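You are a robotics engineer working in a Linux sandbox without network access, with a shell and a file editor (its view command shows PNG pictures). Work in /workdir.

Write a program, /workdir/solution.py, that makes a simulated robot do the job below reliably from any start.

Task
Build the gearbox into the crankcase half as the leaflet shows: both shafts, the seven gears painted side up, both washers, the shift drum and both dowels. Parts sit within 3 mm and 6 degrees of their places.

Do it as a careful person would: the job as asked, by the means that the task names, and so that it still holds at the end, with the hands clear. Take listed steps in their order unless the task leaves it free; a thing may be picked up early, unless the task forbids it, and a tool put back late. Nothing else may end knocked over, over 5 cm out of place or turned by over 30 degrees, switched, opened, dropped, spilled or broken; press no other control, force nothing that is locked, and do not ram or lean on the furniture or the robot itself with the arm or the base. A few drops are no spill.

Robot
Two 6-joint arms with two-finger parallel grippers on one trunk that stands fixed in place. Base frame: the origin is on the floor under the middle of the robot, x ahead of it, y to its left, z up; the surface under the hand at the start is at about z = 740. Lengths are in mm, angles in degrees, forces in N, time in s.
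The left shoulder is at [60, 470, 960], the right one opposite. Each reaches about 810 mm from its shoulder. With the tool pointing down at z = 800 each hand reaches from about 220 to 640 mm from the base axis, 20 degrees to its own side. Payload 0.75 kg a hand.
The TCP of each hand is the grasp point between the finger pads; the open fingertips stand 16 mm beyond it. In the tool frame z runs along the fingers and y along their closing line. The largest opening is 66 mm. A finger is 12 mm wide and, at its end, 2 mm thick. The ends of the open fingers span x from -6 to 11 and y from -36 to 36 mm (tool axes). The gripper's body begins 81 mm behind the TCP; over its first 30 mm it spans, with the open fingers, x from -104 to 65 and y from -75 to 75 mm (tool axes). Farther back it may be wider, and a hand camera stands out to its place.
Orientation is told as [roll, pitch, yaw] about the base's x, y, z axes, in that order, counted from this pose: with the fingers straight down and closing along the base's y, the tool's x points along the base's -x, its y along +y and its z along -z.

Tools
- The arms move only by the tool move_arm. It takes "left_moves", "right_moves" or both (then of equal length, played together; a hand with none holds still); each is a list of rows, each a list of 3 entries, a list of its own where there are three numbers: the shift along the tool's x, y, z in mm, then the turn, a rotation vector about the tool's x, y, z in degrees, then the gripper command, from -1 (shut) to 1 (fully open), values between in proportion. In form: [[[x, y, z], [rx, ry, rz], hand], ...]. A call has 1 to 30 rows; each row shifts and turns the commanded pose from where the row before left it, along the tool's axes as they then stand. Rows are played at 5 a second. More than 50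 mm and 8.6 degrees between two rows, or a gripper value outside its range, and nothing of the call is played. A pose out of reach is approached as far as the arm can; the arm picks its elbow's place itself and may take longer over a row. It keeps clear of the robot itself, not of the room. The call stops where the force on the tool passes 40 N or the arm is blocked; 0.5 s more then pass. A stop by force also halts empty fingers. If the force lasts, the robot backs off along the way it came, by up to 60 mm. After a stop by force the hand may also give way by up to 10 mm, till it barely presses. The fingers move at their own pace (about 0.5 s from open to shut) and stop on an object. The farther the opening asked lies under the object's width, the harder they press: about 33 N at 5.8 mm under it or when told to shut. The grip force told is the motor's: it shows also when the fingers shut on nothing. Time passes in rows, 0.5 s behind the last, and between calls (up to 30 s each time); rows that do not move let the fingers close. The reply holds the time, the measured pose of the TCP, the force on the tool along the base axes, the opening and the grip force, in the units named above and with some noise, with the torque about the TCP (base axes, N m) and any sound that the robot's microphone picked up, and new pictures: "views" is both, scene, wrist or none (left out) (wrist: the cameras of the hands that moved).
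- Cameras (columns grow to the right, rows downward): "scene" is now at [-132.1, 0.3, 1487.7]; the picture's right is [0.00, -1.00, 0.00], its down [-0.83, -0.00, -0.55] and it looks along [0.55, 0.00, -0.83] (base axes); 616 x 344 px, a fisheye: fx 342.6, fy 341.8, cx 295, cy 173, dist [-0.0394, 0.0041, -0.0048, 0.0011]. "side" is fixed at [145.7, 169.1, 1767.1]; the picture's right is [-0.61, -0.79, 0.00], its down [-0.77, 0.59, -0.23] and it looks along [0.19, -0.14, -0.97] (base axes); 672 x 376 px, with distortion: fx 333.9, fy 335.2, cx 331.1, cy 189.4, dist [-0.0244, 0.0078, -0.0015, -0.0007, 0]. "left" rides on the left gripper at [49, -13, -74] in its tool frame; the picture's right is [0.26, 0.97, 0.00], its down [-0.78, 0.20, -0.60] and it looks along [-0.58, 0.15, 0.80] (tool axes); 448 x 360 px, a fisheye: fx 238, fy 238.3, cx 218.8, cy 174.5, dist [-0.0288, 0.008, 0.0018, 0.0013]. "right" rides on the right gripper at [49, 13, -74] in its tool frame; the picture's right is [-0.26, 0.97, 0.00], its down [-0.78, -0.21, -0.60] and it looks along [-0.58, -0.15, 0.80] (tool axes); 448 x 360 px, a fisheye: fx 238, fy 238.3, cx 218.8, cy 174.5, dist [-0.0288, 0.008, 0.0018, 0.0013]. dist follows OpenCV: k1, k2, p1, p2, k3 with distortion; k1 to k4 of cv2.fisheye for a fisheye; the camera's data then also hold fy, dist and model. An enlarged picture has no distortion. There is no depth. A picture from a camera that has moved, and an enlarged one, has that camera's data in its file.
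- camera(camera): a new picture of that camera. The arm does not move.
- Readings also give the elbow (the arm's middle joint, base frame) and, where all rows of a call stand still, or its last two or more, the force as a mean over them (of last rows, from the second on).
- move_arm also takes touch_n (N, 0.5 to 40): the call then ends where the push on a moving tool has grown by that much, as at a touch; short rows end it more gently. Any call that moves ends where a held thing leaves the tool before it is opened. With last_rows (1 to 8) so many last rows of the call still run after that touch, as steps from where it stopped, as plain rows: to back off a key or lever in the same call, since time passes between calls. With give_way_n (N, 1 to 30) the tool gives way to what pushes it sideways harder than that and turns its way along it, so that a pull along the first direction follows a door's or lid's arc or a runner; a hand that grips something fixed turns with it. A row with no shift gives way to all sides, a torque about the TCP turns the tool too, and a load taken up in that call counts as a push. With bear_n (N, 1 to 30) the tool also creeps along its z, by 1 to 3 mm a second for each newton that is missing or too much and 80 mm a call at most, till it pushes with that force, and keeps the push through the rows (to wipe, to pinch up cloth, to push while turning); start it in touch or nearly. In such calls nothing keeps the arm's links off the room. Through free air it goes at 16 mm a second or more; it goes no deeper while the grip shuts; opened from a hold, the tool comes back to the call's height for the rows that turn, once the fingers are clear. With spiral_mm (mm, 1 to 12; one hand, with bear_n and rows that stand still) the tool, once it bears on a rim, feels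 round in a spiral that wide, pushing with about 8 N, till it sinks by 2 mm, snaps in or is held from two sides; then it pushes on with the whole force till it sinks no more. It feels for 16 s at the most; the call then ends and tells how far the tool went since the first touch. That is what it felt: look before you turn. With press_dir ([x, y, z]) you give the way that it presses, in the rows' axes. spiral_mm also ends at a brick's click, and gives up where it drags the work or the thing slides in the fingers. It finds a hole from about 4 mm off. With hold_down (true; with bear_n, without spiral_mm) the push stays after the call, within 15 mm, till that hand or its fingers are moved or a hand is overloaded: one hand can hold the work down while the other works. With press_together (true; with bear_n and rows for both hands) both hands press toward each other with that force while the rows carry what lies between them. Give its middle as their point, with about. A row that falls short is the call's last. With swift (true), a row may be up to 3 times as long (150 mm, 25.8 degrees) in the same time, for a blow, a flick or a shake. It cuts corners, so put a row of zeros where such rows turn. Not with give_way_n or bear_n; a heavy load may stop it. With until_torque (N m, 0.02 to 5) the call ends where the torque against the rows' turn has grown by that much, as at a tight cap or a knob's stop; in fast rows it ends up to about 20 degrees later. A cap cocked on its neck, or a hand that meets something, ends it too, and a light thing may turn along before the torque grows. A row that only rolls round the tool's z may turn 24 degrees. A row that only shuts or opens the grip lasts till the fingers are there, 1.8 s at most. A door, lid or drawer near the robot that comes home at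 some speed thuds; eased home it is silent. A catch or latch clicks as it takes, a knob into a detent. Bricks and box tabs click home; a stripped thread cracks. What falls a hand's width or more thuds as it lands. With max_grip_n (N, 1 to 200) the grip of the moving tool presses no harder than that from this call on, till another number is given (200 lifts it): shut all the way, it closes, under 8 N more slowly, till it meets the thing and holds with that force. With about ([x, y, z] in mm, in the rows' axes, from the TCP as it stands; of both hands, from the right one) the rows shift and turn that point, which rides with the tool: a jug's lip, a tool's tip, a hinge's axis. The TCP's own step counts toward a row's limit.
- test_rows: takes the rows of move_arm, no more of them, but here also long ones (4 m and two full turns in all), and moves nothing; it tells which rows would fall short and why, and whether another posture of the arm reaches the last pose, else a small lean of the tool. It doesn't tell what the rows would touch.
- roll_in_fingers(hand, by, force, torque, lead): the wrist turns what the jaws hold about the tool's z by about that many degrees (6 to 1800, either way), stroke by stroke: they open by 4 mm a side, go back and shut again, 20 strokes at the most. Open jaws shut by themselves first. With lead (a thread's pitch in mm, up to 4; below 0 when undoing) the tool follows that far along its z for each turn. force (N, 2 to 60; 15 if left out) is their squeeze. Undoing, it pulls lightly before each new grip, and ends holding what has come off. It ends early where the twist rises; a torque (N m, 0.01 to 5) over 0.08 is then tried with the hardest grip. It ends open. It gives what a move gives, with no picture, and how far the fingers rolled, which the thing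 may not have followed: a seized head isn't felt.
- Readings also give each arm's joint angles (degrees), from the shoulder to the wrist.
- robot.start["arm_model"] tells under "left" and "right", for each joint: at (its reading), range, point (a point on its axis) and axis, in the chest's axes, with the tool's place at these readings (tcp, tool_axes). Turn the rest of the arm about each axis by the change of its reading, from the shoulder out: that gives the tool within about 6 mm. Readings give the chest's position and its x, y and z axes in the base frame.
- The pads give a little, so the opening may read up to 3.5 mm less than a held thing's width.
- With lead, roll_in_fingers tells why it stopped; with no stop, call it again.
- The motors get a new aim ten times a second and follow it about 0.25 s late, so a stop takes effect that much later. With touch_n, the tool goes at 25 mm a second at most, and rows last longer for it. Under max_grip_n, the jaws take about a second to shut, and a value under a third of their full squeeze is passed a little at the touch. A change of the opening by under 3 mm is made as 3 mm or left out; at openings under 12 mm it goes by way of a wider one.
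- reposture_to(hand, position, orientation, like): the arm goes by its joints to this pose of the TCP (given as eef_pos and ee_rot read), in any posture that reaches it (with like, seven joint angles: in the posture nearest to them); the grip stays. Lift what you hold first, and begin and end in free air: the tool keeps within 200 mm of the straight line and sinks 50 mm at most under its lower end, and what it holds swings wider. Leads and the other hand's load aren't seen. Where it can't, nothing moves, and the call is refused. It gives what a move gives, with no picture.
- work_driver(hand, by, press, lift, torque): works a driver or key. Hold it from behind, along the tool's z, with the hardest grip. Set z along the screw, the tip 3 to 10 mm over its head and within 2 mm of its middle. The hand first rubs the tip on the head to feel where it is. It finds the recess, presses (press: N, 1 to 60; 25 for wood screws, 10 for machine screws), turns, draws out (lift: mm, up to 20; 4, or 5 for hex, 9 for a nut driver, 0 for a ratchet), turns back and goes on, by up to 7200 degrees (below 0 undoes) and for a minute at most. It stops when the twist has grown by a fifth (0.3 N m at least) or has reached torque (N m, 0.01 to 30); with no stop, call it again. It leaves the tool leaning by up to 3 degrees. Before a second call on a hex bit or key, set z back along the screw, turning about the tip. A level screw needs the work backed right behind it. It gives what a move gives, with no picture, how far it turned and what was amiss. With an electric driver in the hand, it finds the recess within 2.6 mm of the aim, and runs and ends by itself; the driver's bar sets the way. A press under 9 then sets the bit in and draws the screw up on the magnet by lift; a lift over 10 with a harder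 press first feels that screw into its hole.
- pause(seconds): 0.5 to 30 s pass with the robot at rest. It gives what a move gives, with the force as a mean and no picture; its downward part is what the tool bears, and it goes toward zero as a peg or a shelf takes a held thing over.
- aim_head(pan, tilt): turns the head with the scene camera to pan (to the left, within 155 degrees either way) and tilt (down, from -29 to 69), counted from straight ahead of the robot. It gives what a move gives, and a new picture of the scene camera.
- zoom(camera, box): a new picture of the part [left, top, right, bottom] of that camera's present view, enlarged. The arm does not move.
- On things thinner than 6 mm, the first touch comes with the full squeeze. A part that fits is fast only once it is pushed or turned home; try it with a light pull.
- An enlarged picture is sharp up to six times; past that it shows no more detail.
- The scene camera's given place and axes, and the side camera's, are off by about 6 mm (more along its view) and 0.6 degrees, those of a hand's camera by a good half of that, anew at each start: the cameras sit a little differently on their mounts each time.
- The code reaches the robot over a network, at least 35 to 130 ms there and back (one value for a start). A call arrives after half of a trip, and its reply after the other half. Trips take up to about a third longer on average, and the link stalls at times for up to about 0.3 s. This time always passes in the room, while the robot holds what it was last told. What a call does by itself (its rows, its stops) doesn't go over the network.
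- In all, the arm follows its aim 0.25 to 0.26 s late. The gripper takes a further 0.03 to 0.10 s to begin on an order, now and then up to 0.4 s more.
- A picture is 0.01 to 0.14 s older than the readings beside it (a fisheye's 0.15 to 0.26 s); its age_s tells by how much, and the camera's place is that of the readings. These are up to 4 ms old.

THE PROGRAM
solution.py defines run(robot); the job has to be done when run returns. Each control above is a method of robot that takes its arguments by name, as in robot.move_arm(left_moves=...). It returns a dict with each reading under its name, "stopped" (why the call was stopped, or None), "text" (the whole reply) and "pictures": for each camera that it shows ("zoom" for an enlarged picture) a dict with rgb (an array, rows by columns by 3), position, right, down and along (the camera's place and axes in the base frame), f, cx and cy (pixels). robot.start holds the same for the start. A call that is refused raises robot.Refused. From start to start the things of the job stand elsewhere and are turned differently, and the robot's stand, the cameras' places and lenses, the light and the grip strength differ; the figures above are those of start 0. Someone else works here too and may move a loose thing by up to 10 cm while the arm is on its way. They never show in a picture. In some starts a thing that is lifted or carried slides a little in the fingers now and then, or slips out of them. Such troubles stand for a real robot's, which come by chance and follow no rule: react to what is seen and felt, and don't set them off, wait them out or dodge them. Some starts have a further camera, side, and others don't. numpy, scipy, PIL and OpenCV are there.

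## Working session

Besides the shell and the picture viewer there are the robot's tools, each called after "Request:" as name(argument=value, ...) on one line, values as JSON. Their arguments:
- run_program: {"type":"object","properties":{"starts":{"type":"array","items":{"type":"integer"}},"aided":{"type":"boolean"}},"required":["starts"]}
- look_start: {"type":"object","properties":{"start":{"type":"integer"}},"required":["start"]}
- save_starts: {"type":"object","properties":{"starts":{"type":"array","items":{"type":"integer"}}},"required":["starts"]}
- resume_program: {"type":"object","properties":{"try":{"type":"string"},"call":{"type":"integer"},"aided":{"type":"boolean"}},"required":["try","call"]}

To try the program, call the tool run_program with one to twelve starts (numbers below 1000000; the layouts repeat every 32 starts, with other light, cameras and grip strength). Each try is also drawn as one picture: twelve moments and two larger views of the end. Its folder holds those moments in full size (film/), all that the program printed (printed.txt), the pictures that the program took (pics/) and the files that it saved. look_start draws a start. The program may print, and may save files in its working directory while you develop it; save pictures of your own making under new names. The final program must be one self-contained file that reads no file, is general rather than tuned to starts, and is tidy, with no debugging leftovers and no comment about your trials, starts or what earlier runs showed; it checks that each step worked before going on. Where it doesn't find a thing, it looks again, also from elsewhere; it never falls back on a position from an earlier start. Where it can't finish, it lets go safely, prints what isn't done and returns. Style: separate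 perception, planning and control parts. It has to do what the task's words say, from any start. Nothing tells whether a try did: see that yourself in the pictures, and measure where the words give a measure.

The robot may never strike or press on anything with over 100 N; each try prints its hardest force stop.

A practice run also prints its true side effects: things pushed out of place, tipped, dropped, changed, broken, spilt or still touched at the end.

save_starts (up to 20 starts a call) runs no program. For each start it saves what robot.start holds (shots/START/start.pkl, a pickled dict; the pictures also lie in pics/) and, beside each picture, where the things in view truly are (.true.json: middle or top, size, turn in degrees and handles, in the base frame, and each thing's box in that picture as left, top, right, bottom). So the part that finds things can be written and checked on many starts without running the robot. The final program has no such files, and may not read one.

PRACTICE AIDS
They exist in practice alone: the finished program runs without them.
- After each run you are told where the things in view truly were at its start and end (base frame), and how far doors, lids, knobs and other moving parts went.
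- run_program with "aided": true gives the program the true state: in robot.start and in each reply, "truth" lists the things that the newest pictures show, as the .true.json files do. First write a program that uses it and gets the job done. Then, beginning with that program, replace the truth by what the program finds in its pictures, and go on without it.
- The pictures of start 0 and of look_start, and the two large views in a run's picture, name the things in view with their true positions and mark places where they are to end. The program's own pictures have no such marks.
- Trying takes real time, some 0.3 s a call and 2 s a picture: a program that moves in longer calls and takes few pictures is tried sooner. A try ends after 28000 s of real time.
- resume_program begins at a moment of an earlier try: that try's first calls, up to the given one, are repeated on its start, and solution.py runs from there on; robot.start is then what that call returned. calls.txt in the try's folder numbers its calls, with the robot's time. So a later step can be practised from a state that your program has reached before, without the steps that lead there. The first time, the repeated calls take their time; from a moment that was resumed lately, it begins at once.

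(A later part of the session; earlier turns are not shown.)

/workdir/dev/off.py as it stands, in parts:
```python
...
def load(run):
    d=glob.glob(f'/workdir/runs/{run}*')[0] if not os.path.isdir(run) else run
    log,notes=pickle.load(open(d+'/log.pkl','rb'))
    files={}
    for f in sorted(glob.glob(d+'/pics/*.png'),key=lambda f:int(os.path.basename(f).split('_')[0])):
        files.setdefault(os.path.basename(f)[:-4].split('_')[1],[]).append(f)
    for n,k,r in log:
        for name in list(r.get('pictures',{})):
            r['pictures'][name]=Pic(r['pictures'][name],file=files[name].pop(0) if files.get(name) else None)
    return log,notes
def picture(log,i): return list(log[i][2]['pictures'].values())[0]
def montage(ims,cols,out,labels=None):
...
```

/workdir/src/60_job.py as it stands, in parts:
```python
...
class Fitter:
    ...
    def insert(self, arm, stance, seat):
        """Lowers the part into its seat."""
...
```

View /workdir/view/fits.png

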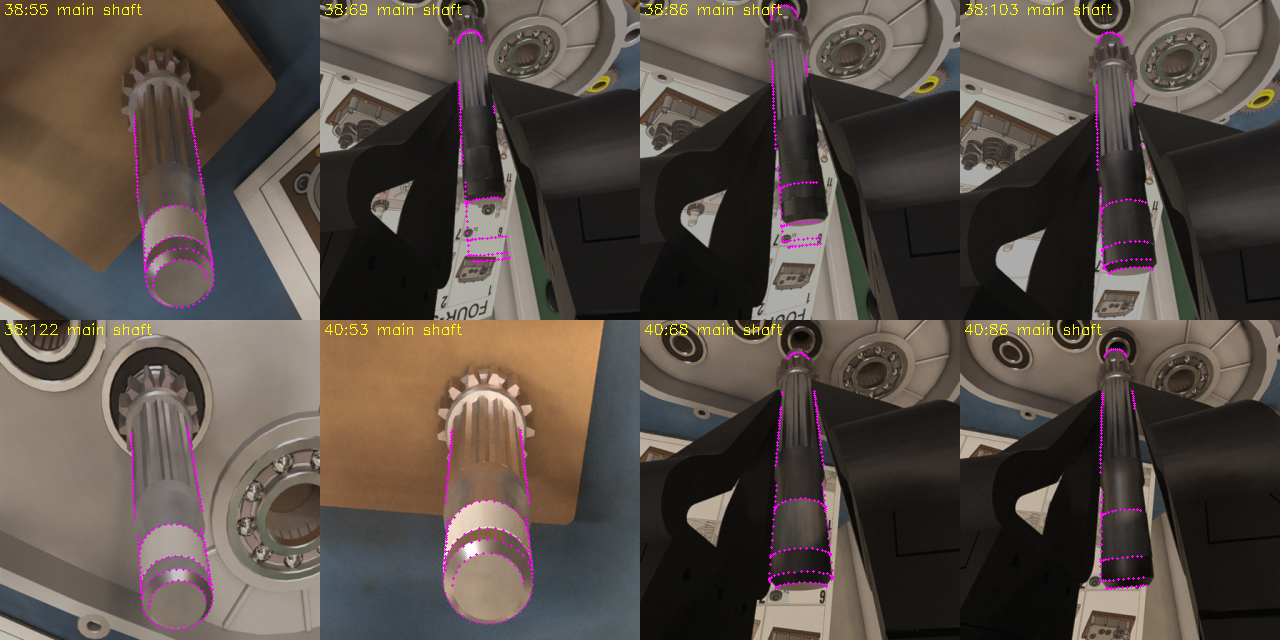

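```bash
cd /workdir; awk '$1+0>=60 && $1+0<=100' runs/017_start40/trace.txt | cut -c1-200; for s in 33 38 40 49 51; do echo "== $s"; grep -E "held|over mouth|entered" runs/017_start$s/trace.txt | cut -c1-130 | awk '/held/{if(l)print l; l=$0; next}{sub(/^ *[0-9]+ /,""); l=l" | "$0}END{print l}' | sed 's/  */ /g' | cut -c1-210; done
```

```text
  60 gripped 16.2 [0.89 0.12 0.14] [ 4.2 -0.4  5.7]
  61     move 1 [  84.61 -188.16  803.01] miss [ 0.84 -0.34  5.08] F [ 1.6  0.8 -7.6] lead [-0.06 -3.44 -0.54  0.03  0.1  -0.07] w 16.2
  62     move 1 [  85.51 -188.11  806.52] miss [-0.39 -0.21  2.5 ] F [ 0.5  0.6 -7.8] lead [-0.11 -3.63 -0.25  0.   -0.35 -0.06] w 16.2
  63     move 1 [  85.82 -187.48  809.63] miss [-0.38 -0.65  2.89] F [ 0.2  0.8 -8.6] lead [-0.01 -3.73 -0.44 -0.09 -0.16 -0.05] w 16.2
  64     move 1 [  86.23 -187.03  814.15] miss [-0.46 -0.97  1.48] F [-1.7  0.  -8.2] lead [-0.18 -3.84 -0.27 -0.09 -0.55 -0.08] w 16.2
  65     move 1 [  87.86 -186.55  821.56] miss [-1.84 -1.51 -2.3 ] F [ 9.6  3.7 -5.2] lead [-0.21 -3.39 -0.2  -0.   -0.08 -0.2 ] w 16.2
  66     move 8 [  3.12   0.01 864.4 ] miss [-2.25  0.73 -2.62] F [-2.5 -2.3  0.7] lead [ 0.13 -0.67 -0.05  0.02 -0.3   0.06] w 16.2
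  67 look right 265 288 [ 0.14  0.54  0.12 -0.13  0.    0.03]
  68 held main shaft 120 159 shift [-2.69 -0.88 -0.84] turn [ 0.29 -0.46 -0.03] w 16.2
  68 replanned 0.1 [-2.63 -1.44 -1.27 -0.24  0.75  0.  ]
  69     move 1 [ -1.2   -0.08 853.19] miss [-0.9  -0.77 -2.58] F [1.9 1.1 0.6] lead [ 0.1  -0.67  0.24  0.18 -0.52  0.1 ] w 16.2
  70     move 1 [ -1.72  -0.88 851.1 ] miss [-0.45  0.17 -0.9 ] F [ 5.9  4.6 -1.1] lead [ 0.02 -1.87  0.41  0.11 -0.78 -0.05] w 16.2
  71     move 1 [ -2.73  -1.51 847.  ] miss [0.6  0.96 1.1 ] F [0.9 0.6 0.4] lead [ 0.12 -0.52 -0.38  0.1  -0.13  0.13] w 16.2
  72     move 1 [ -3.35  -1.69 843.35] miss [1.16 1.25 0.65] F [-11.3  -8.8  -0.3] lead [ 0.14 -0.62 -0.69 -0.   -0.57  0.1 ] w 16.2
  73     move 1 [ -2.63  -1.01 842.73] miss [ 0.61  0.73 -1.09] F [-7.1 -7.2  0.2] lead [ 0.1  -0.36 -0.95 -0.03  0.05  0.02] w 16.2
  74     move 1 [ -2.63  -0.9  841.84] miss [ 0.58  0.46 -0.2 ] F [-9.  -6.8  0.9] lead [-0.13 -0.62 -0.52  0.21 -0.47 -0.18] w 16.2
  75     move 1 [ -2.73  -0.8  841.04] miss [0.73 0.41 0.58] F [-11.5  -8.9  -2.1] lead [-0.2  -0.55 -0.79  0.27 -0.   -0.25] w 16.2
  76     move 1 [ -1.52  -0.39 843.13] miss [-0.55 -0.06 -1.3 ] F [-5.2 -3.3 -3.1] lead [-0.18 -1.74 -0.28  0.29 -0.59 -0.11] w 16.2
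  76 over mouth [-0.57  0.03 -4.49]
  77     move 1 [ -1.52  -0.49 840.35] miss [-0.14  0.12 -0.21] F [-3.8 -3.9  2.9] lead [-0.01 -0.64  0.17  0.16 -0.54 -0.07] w 16.2
  78     move 1 [ -1.    -0.1  840.22] miss [-0.62 -0.32 -2.88] F [0.1 0.3 6.6] lead [ 0.   -0.35  0.15  0.11 -0.49  0.15] w 16.2
  79     move 1 [ -0.07   1.07 839.88] miss [-1.66 -1.34 -2.65] F [6.3 5.8 9.2] lead [ 0.05 -0.4   0.51  0.13 -0.33  0.08] w 16.2
  79 entered 7.3 [ -2.4   -1.75 -16.86] [6.3 5.8 9.2]
  80 felt [  0.41   2.19 836.8 ] ['time_s: 189.1', 'the right tool went since the first touch: [0.8, 1.0, -3.0]']
  82 anchored [  0.2    1.88 836.79]
  82 TROUBLE holding it does not find its way in
  83     move 2 [  0.18   1.5  848.07] miss [0.03 0.38 3.73] F [ 1.3  0.7 -7.6] lead [ 0.02 -3.28 -1.03 -0.04  0.4   0.03] w 16.2
  84     move 3 [ -0.29   0.43 865.15] miss [-1.47 -1.14 -4.5 ] F [1.3 1.4 1.5] lead [-0.1  -0.65 -0.24  0.11  0.03  0.06] w 16.2
  85 look right 266 288 [-0.01  0.21  0.   -0.11 -0.02 -0.  ]
  86 held main shaft 100 115 shift [ 6.48  0.72 -3.55] turn [-0.33  7.48  0.07] w 16.2
  86 replanned 0.4 [ 0.05 -0.47 -2.64  4.55 -5.95 -0.02]
  87     move 1 [ -1.58  -0.51 852.22] miss [ 0.41 -0.26  2.01] F [11.7  9.8 -5. ] lead [-0.22 -3.38  0.19  0.13 -0.67  0.09] w 16.2
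  88     move 1 [ -1.49  -0.55 847.31] miss [ 0.38 -0.15  1.82] F [11.3 10.7 -4.3] lead [-0.24 -3.24 -0.26  0.15 -0.11 -0.37] w 16.2
  89     move 1 [  0.67  -0.18 847.73] miss [-1.68 -0.39 -3.43] F [2.4 1.8 0.6] lead [-0.11 -0.73 -0.36 -0.05  0.07 -0.14] w 16.2
  90     move 1 [ -2.06  -1.49 843.39] miss [0.69 0.59 1.36] F [12.8  9.6 -5.1] lead [ 0.05 -3.15 -0.12  0.   -0.32  0.08] w 16.2
  91     move 1 [ -1.54  -1.34 843.74] miss [ 0.35  0.62 -3.36] F [-8.7 -7.   1. ] lead [-0.11 -0.46 -0.91  0.22 -0.22 -0.2 ] w 16.2
  92     move 1 [ -0.4   -0.66 843.8 ] miss [-1.03 -0.03 -3.07] F [-1.4 -1.9  0.7] lead [ 0.12 -0.56 -0.4  -0.04 -0.17  0.06] w 16.2
  93     move 1 [ -3.15  -2.56 838.67] miss [1.55 1.72 2.15] F [-1.3 -2.   1. ] lead [ 0.07 -0.56 -0.27  0.05 -0.05  0.  ] w 16.2
  94     move 1 [ -1.9   -1.17 840.04] miss [ 0.37  0.3  -0.98] F [-9.9 -7.8 -1.4] lead [-0.11 -0.89 -0.77  0.1  -0.31 -0.26] w 16.2
  94 over mouth [ 0.38  0.3  -4.01]
  95     move 1 [ -0.74  -0.32 839.28] miss [-1.09 -0.79 -2.24] F [2.2 2.1 1.5] lead [-0.08 -0.73 -0.31 -0.03  0.07 -0.13] w 16.2
  96     move 1 [ -1.74  -1.13 836.79] miss [ 0.23  0.23 -0.51] F [1.5 2.6 0.5] lead [-0.08 -0.78 -0.23  0.02 -0.3  -0.13] w 16.2
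  97     move 1 [ -1.33  -1.15 835.69] miss [-0.4   0.02 -1.89] F [2.3 1.3 1.6] lead [-0.06 -0.67 -0.12 -0.01 -0.31 -0.09] w 16.2
  98     move 1 [ -1.4   -1.06 834.58] miss [-0.07 -0.08 -1.89] F [1.5 1.5 1.6] lead [-0.02 -0.49 -0.28 -0.14 -0.06  0.01] w 16.2
  99     move 1 [ -1.68  -0.99 832.37] miss [ 0.08 -0.17 -0.79] F [2.7 2.1 3. ] lead [-0.11 -0.43 -0.1   0.03  0.04 -0.16] w 16.2
 100     move 1 [ -1.67  -1.08 830.39] miss [-0.1  -0.02 -0.39] F [3.  1.7 2.5] lead [-0.07 -0.5   0.06 -0.13 -0.09 -0.  ] w 16.2
 100 entered 0.4 [ -0.32  -0.41 -10.  ] [3.  1.7 2.5]
== 33
 66 held main shaft 97 160 shift [ 2.18 -0.03 -0.52] turn [-0.39 1.93 0.05] w 16.1 | over mouth [-0.31 -0.17 -0.41] | entered 1.4 [ 0.1 0.71 -11. ] [3.2 2.2 2.2]
 103 held countershaft 134 175 shift [ 0.75 -0.14 -0.54] turn [-0.31 0.87 0.04] w 16.1 | over mouth [ 1.04 0.23 -1.21] | entered 1.1 [ -0.93 -0.42 -10.7 ] [2.3 2.5 2. ]
 143 held red gear 116 170 shift [1.7 0.31 0.27] turn [-0.25 -0.55 0.19] w 54.9 | over mouth [-0.18 0.14 -2.45] | entered 0.9 [ -0.01 0.22 -68.79] [-8.6 12.4 -1. ]
 192 held yellow gear 120 174 shift [-1.36 -0.2 1.06] turn [ 0.13 -0.35 -0.05] w 48.2 | over mouth [ 0.78 0.57 -2.18] | entered -0.2 [ -0.24 1.22 -62.47] [2.7 2.6 2. ]
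 229 held green gear 138 178 shift [-0.84 0.1 0.37] turn [ 0.18 -0.1 0. ] w 41.2
 256 held green gear 121 178 shift [-0.61 -0.01 0.12] turn [-0.19 -0.44 0.05] w 41.5 | over mouth [-0.19 0.06 -4.28] | entered 0.9 [ 0.98 0.92 -48.35] [-6.5 -6.2 0. ]
 291 held blue gear 94 128 shift [-0.67 -0.07 -0.04] turn [-0.28 -0.39 -0. ] w 34.5
 318 held blue gear 88 128 shift [ 0.32 -0.03 -0.09] turn [-0.22 0.03 0. ] w 34.5 | over mouth [-0.17 -0.09 -3.41] | entered 0.8 [ -0.53 0.02 -32.96] [2.8 3.2 2.9]
 348 held white gear 74 103 shift [-1.2 0.09 0.2 ] turn [ 0.11 -1.42 -0.01] w 26.3 | over mouth [-0.47 -0.87 -3.38] | entered 1.2 [ -0.44 -0.4 -79.98] [1. 1.9 1.1]
 382 held orange gear 81 128 shift [-0.59 0.1 -0.31] turn [ 0.03 -0.32 -0. ] w 32.6 | over mouth [-0.3 0.49 -3.73] | entered 1.5 [ -0.25 -0.67 -65.01] [ 0.4 0.5 -0.9]
 418 held purple gear 78 129 shift [-0.93 0.21 -0.11] turn [ 0.01 -3.24 -0. ] w 39.5 | over mouth [ 0.25 0.37 -3.42] | entered 0.8 [ -0.13 -0.02 -49.09] [-4.9 -5.7 -0.1]
 452 held countershaft's washer 50 86 shift [-0.64 0. -0.84] turn [-0.04 0.53 -0. ] w 26.1 | over mouth [-0.33 0.83 -1.55] | entered -0.3 [ -0.05 0.18 -16.65] [-4.2 -4.1 0.4]
 491 held main shaft's washer 35 84 shift [-0.13 0.1 0.02] turn [-0.02 -1.86 0. ] w 26.1
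 493 STOPPED stopped in row 1 (right hand): the held thing left the tool; the commanded pose is now the measured one
== 38
 69 held main shaft 62 124 shift [-1.89 0.99 3.76] turn [-0.65 1.22 0.24] w 16.1 | over mouth [ -3.61 -4.23 -17.56] | entered 23.6 [ -3.61 -4.23 -33.16] [ 3.1 4. 18.8]
 86 held main shaft 67 122 shift [11.54 0.39 4. ] turn [-0.31 3.15 0.08] w 16.1 | over mouth [-1.87 -1.27 -6.45] | entered 11.9 [ -0.28 0.15 -21.51] [8. 8.7 9.8]
 103 held main shaft 90 127 shift [-3.57 -0.9 5.62] turn [ 0.84 -6.09 -0.26] w 16.1 | over mouth [ 0.32 -1.04 -2.07] | entered -0.0 [-0.16 -0.07 -9.57] [3. 2.5 2.2]
 142 held countershaft 148 172 shift [ 0.79 -0.06 -0.86] turn [ 0.02 0.84 -0. ] w 16.1 | over mouth [-0.18 -0.3 -4.13] | entered -3.6 [ 0.99 1.96 -6.04] [-1.2 -0.1 0.6]
 182 held red gear 110 184 shift [-1.32 0.39 -1.3 ] turn [ 0.06 -1.82 -0.02] w 54.6
 185 held red gear 108 184 shift [-0.12 -0.2 0.04] turn [ 0.03 -0.3 -0.01] w 54.6 | over mouth [ 1.23 -0.69 -4.49] | entered -2.0 [ -0.03 0.7 -55.87] [-6.1 6.4 -0.8]
 218 held yellow gear 116 177 shift [-0.95 0.19 -0.51] turn [ 0.07 -0.18 -0.03] w 48.0 | over mouth [ 0.35 0.88 -4.11] | entered -1.6 [ 0.71 0.5 -51.04] [-2.4 1.4 1.5]
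 251 held green gear 127 176 shift [0.06 0. 0.4 ] turn [ 0.35 -0.81 -0.08] w 41.2 | over mouth [-0.28 0.29 -3.72] | entered -5.9 [ 1.61 2.26 -41.51] [-10.6 -11.2 -1.7]
 284 STOPPED stopped in row 8 (left hand): the held thing left the tool; the commanded pose is now the measured one
 303 held blue gear 75 124 shift [-1.63 0.18 -0.39] turn [-0.24 -2.49 0.09] w 34.6 | over mouth [-0.38 0.18 -2.24] | entered 1.4 [ -0. 0.15 -33.58] [ 4. -5.6 2.3]
 331 held white gear 79 102 shift [-1.13 0.06 -0.35] turn [ 0.04 -0.04 -0.01] w 26.2 | over mouth [ 0.08 -0.56 -2.41] | entered 0.6 [ -0.51 0.04 -79.42] [ 2.6 -1.9 4. ]
 369 held orange gear 74 127 shift [-0.79 -0.15 -0.49] turn [ 0.34 -2.05 -0.08] w 33.0 | over mouth [ 0.12 0.19 -4.45] | entered 0.1 [ 0.03 -0.16 -63.69] [ 7.8 -7.3 1.8]
 399 STOPPED stopped in row 7 (left hand): the held thing left the tool; the commanded pose is now the measured one
 419 held purple gear 73 127 shift [-1.2 -0.07 -0.59] turn [-0.07 -1.81 0.02] w 39.5 | over mouth [-0.73 0.65 -2.83] | entered 0.9 [ -0.44 0.49 -49.2 ] [-3.6 4.9 0.2]
 456 held countershaft's washer 42 83 shift [ 0.12 -0.39 1.42] turn [ 0.11 -1.69 0. ] w 26.1 | over mouth [ 0.4 -0.1 -1.52] | entered -0.8 [ -0.06 -0.6 -16.2 ] [4.6 5.8 2.4]
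== 40
 68 held main shaft 120 159 shift [-2.69 -0.88 -0.84] turn [ 0.29 -0.46 -0.03] w 16.2 | over mouth [-0.57 0.03 -4.49] | entered 7.3 [ -2.4 -1.75 -16.86] [6.3 5.8 9.2]
 86 held main shaft 100 115 shift [ 6.48 0.72 -3.55] turn [-0.33 7.48 0.07] w 16.2 | over mouth [ 0.38 0.3 -4.01] | entered 0.4 [ -0.32 -0.41 -10. ] [3. 1.7 2.5]
 136 held countershaft 102 126 shift [-0.34 -0.02 -0.54] turn [-0.22 1.02 0.03] w 16.2 | over mouth [-0.34 -0.25 -3.66] | entered 0.9 [ -0.2 -1.68 -10.46] [ 0.4 2. -2.6]
 172 held red gear 141 187 shift [-0.28 0.13 0.8 ] turn [-0.15 -0.45 -0. ] w 54.7
 198 held red gear 113 178 shift [-2.61 -0.11 1.12] turn [-0.21 -0.88 0.1 ] w 54.7 | over mouth [ 0.28 0.29 -3.4 ] | entered 1.5 [ -0.92 0.09 -79.4 ] [1.8 0.9 3.2]
 241 held yellow gear 168 182 shift [ 1.27 0.06 -0.27] turn [-0.26 -1.13 -0.17] w 47.9
 269 held yellow gear 113 171 shift [-0.91 0.01 1.17] turn [-0.35 0.01 0.17] w 47.9 | over mouth [-0.1 0.17 -2.77] | entered 1.3 [ 0.54 0.22 -63.95] [ 0.1 -0.1 1. ]
 307 held green gear 122 177 shift [0.71 0.01 0.36] turn [-0.37 -0.18 0.04] w 41.8
 311 held green gear 125 177 shift [ 0.11 0.07 -0.07] turn [-0.08 0.16 0.01] w 41.8
 315 held green gear 125 177 shift [-0.03 -0.04 0.07] turn [-0.03 -0.06 0. ] w 41.8
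 344 held green gear 110 166 shift [-1.89 0.01 -0.81] turn [-0.07 -0.35 0.03] w 41.4 | over mouth [ 0.51 0.08 -4. ] | entered 1.4 [ 0.39 0.38 -48.8 ] [-0.7 0.2 1.7]
 376 held blue gear 85 127 shift [-1.04 -0.13 -1.19] turn [ 0.27 -1.57 -0.07] w 34.6 | over mouth [ 0.19 -0.49 -4.43] | entered 0.5 [ -0.04 -0.35 -32.69] [1.4 2.1 3.3]
 405 held white gear 72 103 shift [-2.76 -0.12 -0.41] turn [ 0.4 -1.79 -0.1 ] w 26.3 | over mouth [ 0.16 0.23 -3.93] | entered 0.5 [ 0.35 0.4 -79.33] [2.7 2.3 2.3]
 440 held orange gear 82 129 shift [ 0.08 -0.04 0.3 ] turn [ 0.05 -0.06 -0.01] w 32.8 | over mouth [ 0.3 -0.39 -2.68] | entered 1.1 [ 0.96 0.09 -64.65] [3.6 2.1 3.1]
 472 held purple gear 80 128 shift [ 1.19 -0.03 4.62] turn [ 0.13 -1.54 -0.03] w 39.6
 500 held purple gear 98 127 shift [-1.5 -0.03 -1.31] turn [ 0.21 -0.17 -0.02] w 40.0 | over mouth [ 0.32 0.17 -4.41] | entered 1.2 [ 0.59 0.27 -49.5 ] [1.5 0.9 2.7]
 535 held countershaft's washer 47 87 shift [-0.53 -0.22 -0.76] turn [-0.14 0.27 -0. ] w 26.6 | over mouth [-0.38 0.16 -4.34] | entered -0.5 [ -0.47 0.04 -12.45] [1.8 1.4 3.3]
 566 held main shaft's washer 45 86 shift [-1.34 -0.17 -1.12] turn [ 0.04 -0.08 -0. ] w 25.9 | over mouth [ 0.76 0.5 -2.09] | entered 0.5 [ 0.82 0.28 -29.49] [1.7 2.2 4. ]
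 605 held shift drum 124 261 shift [-3.09 0.03 1.56] turn [ 0.15 -1.21 0. ] w 34.2 | over mouth [ 0.4 0.11 -4.35] | entered -1.2 [ 0.37 -0.68 -6.85] [4.1 2.9 0.7]
 636 held left dowel 65 77 shift [-1.02 0.07 -1.25] turn [-0.18 -0.26 0.02] w 8.6 | over mouth [ 0.35 0.19 -2.77] | entered 0.4 [-0.34 -0.77 -2.36] [2.2 3.1 4.8]
 667 held right dowel 68 79 shift [-0.51 -0. -0.59] turn [ 0.02 -0.55 -0. ] w 8.6 | over mouth [ 0.17 0.33 -3.89] | entered -0.2 [-0.65 -0.45 -1.82] [1.5 2.5 4.7]
== 49
 73 held main shaft 80 101 shift [ 3.08 0.46 -1.36] turn [-0.32 4.01 0.12] w 16.3 | over mouth [ 0.82 0.62 -3.97] | entered 0.3 [-0.83 -0.23 -9.88] [4.2 4.9 0.9]
 118 held countershaft 113 128 shift [ 2.11 0.07 -1.39] turn [-0.16 2.24 0.04] w 16.3 | over mouth [-0.18 0.14 -1.94] | entered 0.0 [-0.26 1.84 -9.61] [4.4 5.1 2.8]
 154 held red gear 122 181 shift [-1.19 0.56 -0.12] turn [-0. 0.44 0. ] w 54.7 | over mouth [ 0.51 -0.84 -3.25] | entered -1.7 [ 0.67 -1.68 -56.18] [1.1 0. 2.1]
 195 held yellow gear 122 174 shift [-1.1 0.25 0.12] turn [ 0.51 -0.19 -0.19] w 48.3 | over mouth [-0.34 -0.33 -2.42] | entered 1.4 [ -0.22 0.21 -60.09] [ 5.2 -5.6 2.2]
 232 held green gear 144 177 shift [-1.08 0.19 -0.32] turn [-0.16 -1.64 -0.06] w 41.4 | over mouth [-1.2 -1.19 -1.89] | entered -1.7 [ -0.01 -1.03 -45.74] [ 4.1 -5.4 3.4]
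 271 held blue gear 73 126 shift [-0.89 0.21 0.03] turn [-0.34 -3.13 0.12] w 34.6 | over mouth [ 0.96 0.14 -3.03] | entered -1.2 [ 0.73 -0.04 -30.92] [-12.9 14.1 -2.4]
 298 held white gear 80 102 shift [ 0.07 -0.1 -0.08] turn [ 0.2 -0.3 -0.05] w 25.8 | over mouth [ 0.67 0.41 -3.8 ] | entered 1.5 [ -0.67 1.08 -80.27] [-0.6 0.6 2.5]
 332 held orange gear 73 127 shift [-2.49 -0.01 -0.05] turn [-0.18 -2.33 0.05] w 33.1 | over mouth [ 0.1 -0.19 -1.27] | entered 0.5 [ 0.01 -0.2 -64.06] [ 4.9 -5.4 4. ]
 363 held purple gear 67 127 shift [-0.99 0.03 -0.29] turn [-0.09 -2.32 0.02] w 39.5 | over mouth [-0.75 0.49 -0.83] | entered -1.5 [ -0.38 -0.11 -46.82] [ 6.6 -6.4 3.6]
 403 held countershaft's washer 48 86 shift [ 0.74 -0.02 0.83] turn [-0.77 -1.72 0. ] w 26.2 | over mouth [ 0.79 0.54 -4.17] | entered -1.3 [ -0.94 -1.27 -15.72] [-15.6 -18.2 -2.7]
 439 held main shaft's washer 47 80 shift [ 0.24 -0.32 0.9 ] turn [ 0.07 -1.9 0. ] w 25.8
 471 held main shaft's washer 32 86 shift [-1.02 -0.12 0.1 ] turn [-0.08 -1.79 0. ] w 26.2 | over mouth [ 0.53 0.05 -0.82] | entered 0.0 [ 0.02 0.69 -29.01] [ 6.4 -5.6 4.3]
 507 held shift drum 187 272 shift [ 2.95 -1.21 0.69] turn [1.32 2.29 0.47] w 34.2 | over mouth [-0.01 -0.61 -4.08] | entered 0.4 [-1.46 -0.93 -8.37] [12. 10. -4.6]
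 543 held left dowel 70 80 shift [-1.19 -0.11 -0.66] turn [ 0.07 -0.07 -0. ] w 8.7 | over mouth [-0.65 0.55 -3.67] | entered -0.2 [-0.15 0.19 -1.77] [ 2.7 -2. 7.9]
 578 held right dowel 86 93 shift [ 3.46 0.12 -1.9 ] turn [ 0.2 -0.12 0.13] w 8.7
 582 held right dowel 91 96 shift [ 0.08 0.02 -0.16] turn [0.13 0.11 0.08] w 8.7
 586 held right dowel 89 94 shift [ 0.03 -0.11 -0.06] turn [0.08 0.02 0.05] w 8.7
 590 held right dowel 92 93 shift [-0.31 -0.37 0.22] turn [ 0.34 -0.24 0.21] w 8.7
 615 held right dowel 67 84 shift [ 1.41 0.06 -1.36] turn [ 0.07 -0.4 0. ] w 8.7 | over mouth [ 0.69 0.49 -2.52] | entered 0.1 [ 0.67 0.9 -2.09] [-8.1 -8.9 3.1]
== 51
 104 held main shaft 93 130 shift [-0.52 0.04 -0.62] turn [-0.44 0.21 0.11] w 16.2 | over mouth [ 0.18 1.02 -2.06] | entered 1.1 [ -0.4 -1.07 -10.67] [10. 12.9 -3.5]
 143 held countershaft 100 147 shift [-0.43 -0.08 -0.38] turn [-0.08 -0.42 0.01] w 16.2 | over mouth [ 0.06 0. -5.06] | entered 0.3 [ 0.21 -1.54 -9.89] [3.6 3.4 1.8]
 178 held red gear 107 177 shift [-0.09 0.07 0.38] turn [ 0.16 -0.03 -0.08] w 54.8 | over mouth [-0.5 0.7 -1.78] | entered 1.5 [ 0.16 0.44 -59.35] [ 1.1 -1.1 0.6]
 214 held yellow gear 105 171 shift [0.32 0.06 0.02] turn [-0.03 0.15 0.02] w 47.9 | over mouth [ 0.46 0.88 -4.35] | entered 0.6 [ -0.42 -0.69 -59.21] [0.7 1.4 1.6]
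 245 held green gear 128 178 shift [-1.2 -0.06 -0.99] turn [-0.09 -1.93 -0.04] w 41.6 | over mouth [ 0.52 -0.77 -1.11] | entered 1.2 [ -0.47 -0.32 -48.57] [ 1.7 -2.2 2.5]
 282 held blue gear 94 129 shift [-0.51 -0.1 -0.41] turn [ 0.09 -0.53 0.05] w 34.4 | over mouth [-0.72 1.11 -5.76] | entered -0.8 [ -0.5 0.38 -31.35] [ 14.6 -16.5 0.6]
 315 held white gear 76 102 shift [ 0.9 -0.07 -0.16] turn [-0.15 -0.21 0.05] w 26.2 | over mouth [-0.56 0.2 -4.82] | entered -1.3 [ 0.09 0.15 -67.48] [ 4.2 -4.3 4.2]
 354 held orange gear 79 127 shift [-2.18 0. 0.59] turn [ 0.04 -1.87 -0.01] w 33.0 | over mouth [-0.18 -0.12 -1.63] | entered 1.0 [ -0.69 -0.69 -64.58] [3. 2.9 3.4]
 387 held purple gear 72 124 shift [-0.76 -0.11 -0.43] turn [-0.07 -2.85 0.02] w 39.7 | over mouth [ 0.87 -0.23 -0.26] | entered -6.9 [ 1.61 -3.95 -41.38] [-12. 12.5 -1.9]
 425 held countershaft's washer 48 87 shift [-0.6 -0.1 -0.54] turn [ 0. 0.29 -0. ] w 26.0 | over mouth [ 0.53 0.58 -0.79] | entered 1.2 [ 0.09 -0.05 -14.17] [-13.6 -13.1 -1.9]
 458 held main shaft's washer 45 85 shift [-1.37 0.04 0.71] turn [-0.58 2.79 0.14] w 26.0 | over mouth [-0.31 0.3 -3.76] | entered -0.4 [ 0.05 0.86 -28.57] [3.7 4.2 3.2]
 490 held shift drum 108 252 shift [-1.4 0.31 0.57] turn [-0.22 -0.25 0.03] w 34.2 | over mouth [-0.08 -0.74 -4.66] | entered 0.1 [ 0.2 -2.07 -8.14] [1. 3.3 1.5]
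 526 held left dowel 71 91 shift [ 1.5 -0.49 -1.28] turn [ 0.81 -0.61 -0.1 ] w 8.4 | over mouth [-0.41 0.54 -3.64] | entered 1.4 [-0.66 -0.15 -3.43] [ 1.4 -1.8 3.9]
 560 held right dowel 57 69 shift [-0.79 0.01 0.07] turn [-0.04 -0.12 0.01] w 8.4 | over mouth [-0.16 0.01 -3.86] | entered 0.2 [-0.67 -1.12 -2.23] [1.4 2.3 3.9]
```

```bash
cd /workdir; awk '$1+0>=484 && $1+0<=560' runs/017_start33/trace.txt | grep -v " look " | cut -c1-180 | head -60; ls runs/017_start33/pics | tail -30 | tr '\n' ' '
```

```text
 484     move 1 [-168.08 -265.18  758.33] miss [-0.37 -0.59  1.59] F [0.  0.2 4.1] lead [ 0.32  0.05 -0.11 -0.03 -0.14  0.42] w 41.0
 485     move 1 [-168.13 -265.26  756.63] miss [-0.35 -0.54 -0.79] F [ 2.5  1.6 16.7] lead [ 0.05  0.48  0.32  0.08 -0.62 -0.08] w 41.0
 486     move 1 [-168.22 -265.17  756.63] miss [ 0.09 -0.08 -0.  ] F [4.2 0.8 7.7] lead [ 0.24 -0.35  0.09  0.1  -0.42  0.26] w 41.1
 486 at part 0.2 [-0.31 -0.64 -0.17] [4.2 0.8 7.7]
 487 gripped 26.1 [-0.24 -1.06 -0.28] [4.8 2.5 7. ]
 489     move 13 [ -0.38   0.94 923.78] miss [ 0.7  -0.56 -0.84] F [-12.4 -12.7  -2.8] lead [ 0.22 -0.32 -0.56 -0.14 -0.08  0.31] w 26.1
 491 held main shaft's washer 35 84 shift [-0.13  0.1   0.02] turn [-0.02 -1.86  0.  ] w 26.1
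 491 replanned 0.7 [ 0.79  1.28  0.35 -0.86  0.7  -0.  ]
 492     move 1 [ -0.02   0.78 913.4 ] miss [ 0.93  0.65 -1.73] F [-10.6 -11.1  -1.2] lead [-0.1  -0.27 -0.38 -0.22 -0.89  0.42] w 25.3
 493 STOPPED stopped in row 1 (right hand): the held thing left the tool; the commanded pose is now the measured one
 495     move 1 [ -0.14   0.12 910.38] miss [1.19 1.47 0.01] F [-0.2  0.6  2.3] lead [ 0.03 -0.28 -0.08  0.02  0.06  0.02] w 0.0
 495 TROUBLE holding it left the fingers
 495 TROUBLE main shaft's washer it left the fingers
 497     move 2 [ -2.3   -1.33 923.77] miss [1.22 0.42 1.4 ] F [-0.5 -1.1 -5.5] lead [-0.02 -2.59 -1.14 -0.02  0.3   0.06] w 8.0
 498 comb [-43.     0.   785.88] 493 225 0.12167384476042886 right
 499     move 1 [-64.24  23.05 921.94] miss [-0.05  0.01  0.17] F [11.9 16.1  2.2] lead [ 0.09 -2.44 -0.6  -0.03  0.27 -0.54] w 65.5
 501 comb [ 44.34 -40.12 784.73] 236 169 0.1705225053731208 right
 503     move 1 [ 43.74 -65.77 937.51] miss [-1.37  0.13 -1.49] F [-6.9 -4.9 -0.3] lead [-0.08 -0.67 -0.09  0.29 -0.39  0.28] w 65.5
 505 comb [ 17.7  -41.4  783.33] 93 57 0.10646616467868507 right
 506     move 1 [ 26.07 -82.7  954.09] miss [ 0.57 -0.24  0.25] F [15.4  9.9  0.9] lead [ 0.04 -2.61 -0.13  0.07  0.11 -0.18] w 65.5
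 508     sighting 0.31 [ -65.05 -106.14  805.46] [-0.44  0.19  0.88]
 508 comb [ 24.19 -35.44 781.95] 90 57 0.1399356793941398 right
 509     move 2 [ 23.29 -77.59 914.35] miss [ 0.42  1.35 -1.83] F [2.4 2.5 3.4] lead [ 0.03  0.12 -0.91  0.06  0.3  -0.19] w 65.5
 511     sighting 0.35 [ -61.31 -110.03  804.49] [ 0.15 -0.4   0.9 ]
 511     sighting 0.32 [ -66.63 -106.04  805.02] [-0.37 -0.03  0.93]
 512     move 1 [-196.93 -457.   1046.54] miss [-2.08  2.5  -2.81] F [ 8.1 -2.1  2.3] lead [ 0.26 -1.4   0.63 -0.03 -0.17  0.33] w 65.5
 518     sighting 0.31 [ -19.55 -398.71  758.98] [ 0.34 -0.27  0.9 ]
 518 comb [102.54 -51.29 754.63] 305 101 0.22736974662346715 right
 521     move 1 [ 78.87 -90.91 921.22] miss [-1.3  -2.19 -2.75] F [-15.4 -10.1  -2. ] lead [ 0.06 -1.21  1.12  0.02 -1.3   0.25] w 65.5
 523 comb [ 86.1   86.27 759.09] 185 67 0.782543639509097 right
 524     move 1 [ 47.23  24.98 943.99] miss [-1.62  0.85 -1.47] F [14.7 10.   1.4] lead [ 0.33 -2.77  0.18  0.03 -0.52  0.22] w 65.5
 526 comb [ 196.21 -323.17  755.51] 136 63 0.2724788487298182 right
 528     move 4 [ 173.04 -309.62  884.99] miss [-1.22  1.35 -2.26] F [2.8 0.6 3.6] lead [ 0.06 -0.47  0.17  0.03 -0.36  0.09] w 65.5
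 530 comb [ -10.27 -123.64  761.5 ] 71 22 0.0025433888462899003 right
 531     move 5 [  24.78 -103.55  906.5 ] miss [ 0.3  -1.38  2.38] F [-11.6  -8.6  -2.4] lead [ 0.05 -0.75 -0.55  0.02  0.39 -0.02] w 65.5
 533 comb [ 70.89 100.   759.39] 51 18 1.1138838778583775 right
 534     move 1 [  0.35  59.44 961.11] miss [-1.04  0.47  2.09] F [ 2.5  2.2 -3.6] lead [ 0.24 -3.29  0.05  0.09 -0.83  0.33] w 65.5
 536 comb [ 72.88  98.24 758.71] 50 17 0.7548260669210954 right
 537     move 1 [ 39.58  49.42 938.58] miss [-1.16 -0.69 -1.86] F [-14.2 -13.1  -2.9] lead [-0.12 -0.69 -0.24  0.23 -0.24 -0.11] w 65.5
 539 comb [-133.   -320.    754.72] 2488 225 0.0029117177693367773 right
 540     move 1 [-104.76 -318.71  944.37] miss [ 1.53 -1.73  0.96] F [ 9.   2.5 -1.8] lead [-0.35 -1.78 -0.24 -0.41  0.31 -0.56] w 65.5
 542     sighting 0.33 [  -9.48 -381.56  753.01] [0. 0. 1.]
 542     sighting 0.32 [ -12.25 -379.89  757.79] [0.16 0.31 0.94]
 542     sighting 0.3 [ -14.2  -374.44  760.29] [ 0.04 -0.53  0.84]
 542 comb [-133.    160.    753.18] 2080 225 0.21518646755746992 right
 543     move 1 [-135.91  135.16  884.11] miss [ 0.54  0.8  -3.61] F [-10.1 -14.7  -1.1] lead [-0.03 -0.09 -0.83  0.6  -0.41 -0.07] w 65.5
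 545 comb [  57.   -230.    763.58] 1619 225 0.059707387895071094 right
 546     move 6 [  67.56 -246.69  942.96] miss [0.35 2.53 2.18] F [-0.6  0.9 -5.5] lead [ 0.04 -2.34 -1.41  0.2   0.64  0.17] w 65.5
 548 TROUBLE main shaft's washer it is nowhere to be seen
 549     move 2 [  68.53 -246.2   962.78] miss [-0.17 -0.89  0.57] F [-16.7  -4.8  -5.7] lead [ 0.06 -0.11 -1.51  0.23  0.98  0.21] w 65.5
 551     move 1 [-197.26 -452.89 1042.32] miss [-1.8  -1.74  1.46] F [ 6.8 -1.2  3.8] lead [-0.61 -1.26 -0.38 -0.19  0.29 -0.62] w 65.5
577_zoom.json 577_zoom.png 580_right.json 580_right.png 581_zoom.json 581_zoom.png 584_right.json 584_right.png 585_zoom.json 585_zoom.png 587_right.json 587_right.png 588_zoom.json 588_zoom.png 590_right.json 590_right.png 591_zoom.json 591_zoom.png 593_right.json 593_right.png 594_zoom.json 594_zoom.png 596_right.json 596_right.png 597_zoom.json 597_zoom.png 599_right.json 599_right.png 600_zoom.json 600_zoom.png 
```

View /workdir/runs/017_start33/film.png

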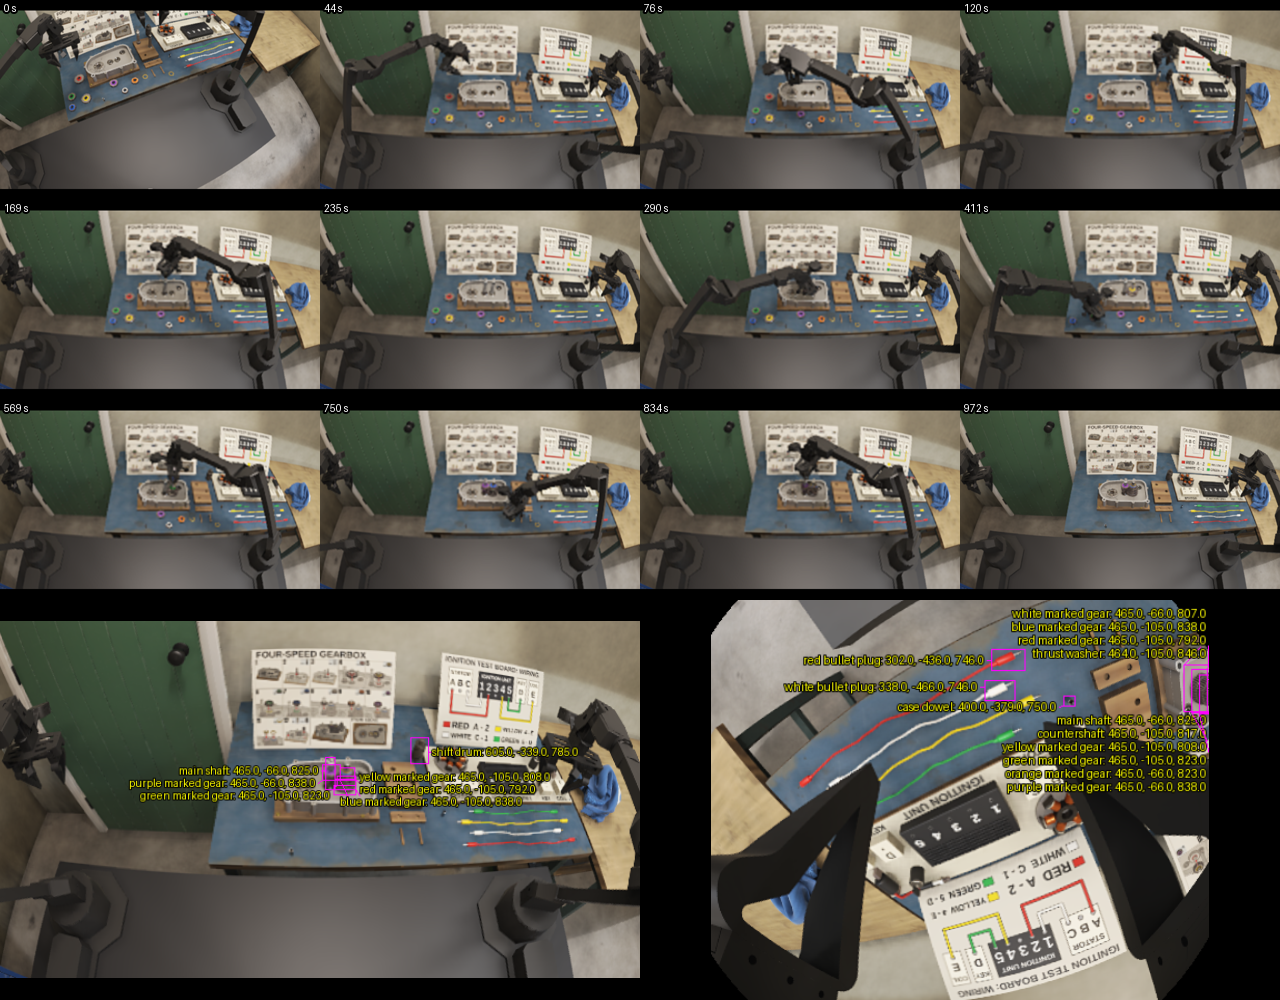

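```bash
cd /workdir; python3 - <<'EOF'
import sys; sys.path.insert(0,'dev')
from off import *
log,notes=load('/workdir/runs/017_start33')
for i in (492,493,494,495): print(i,log[i][0],log[i][2].get('text','')[:300].replace('\n',' | ')[:330])
ims=[];labs=[]
for i in (491,500,501,504,505,508,511,533):
    if log[i][2].get('pictures'):
        im=picture(log,i)['rgb']; s=480/max(im.shape); ims.append(cv2.resize(im,None,fx=s,fy=s,interpolation=cv2.INTER_AREA)); labs.append(i)
montage(ims,4,'a.png',labs)
EOF
```

```text
492 move_arm time_s: 834.0 | left_eef_pos: [262.8, 526.3, 1044.4] | left_ee_rot: [0.2, -0.5, 15.0] | left_wrist_force: [0.2, 0.5, -0.6] | left_torque: [0.01, -0.02, 0.02] | left_width: 65.5 | left_grip_force: 0.1 | left_joint angles: [-15.4, -28.5, 0.0, 120.1, -0.2, 88.0, -0.4] | left_elbow: [-28.0, 445.9, 1252.2] | right_eef_pos
493 move_arm time_s: 835.4 | left_eef_pos: [262.8, 526.3, 1044.4] | left_ee_rot: [0.2, -0.5, 15.0] | left_wrist_force: [-0.7, -0.1, 0.2] | left_torque: [-0.04, -0.02, 0.0] | left_width: 65.5 | left_grip_force: 0.1 | left_joint angles: [-15.4, -28.5, 0.0, 120.1, -0.2, 88.0, -0.4] | left_elbow: [-28.0, 445.9, 1252.2] | right_eef_po
494 pause time_s: 836.6 | left_eef_pos: [262.8, 526.3, 1044.4] | left_ee_rot: [0.2, -0.5, 15.0] | left_wrist_force: [0.7, -1.1, -0.7] | left_mean force: [0.31, 0.21, -0.22] | left_torque: [0.02, 0.03, -0.02] | left_width: 65.5 | left_grip_force: 0.1 | left_joint angles: [-15.4, -28.5, 0.0, 120.1, -0.2, 88.0, -0.4] | left_elbow
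495 reposture_to time_s: 837.6 | left_eef_pos: [262.8, 526.3, 1044.4] | left_ee_rot: [0.2, -0.5, 15.0] | left_wrist_force: [-0.5, 0.4, 0.0] | left_torque: [0.01, 0.02, 0.01] | left_width: 65.5 | left_grip_force: 0.1 | left_joint angles: [-15.4, -28.5, 0.0, 120.1, -0.2, 88.0, -0.4] | left_elbow: [-28.0, 445.9, 1252.2] | right_eef_pos:
```

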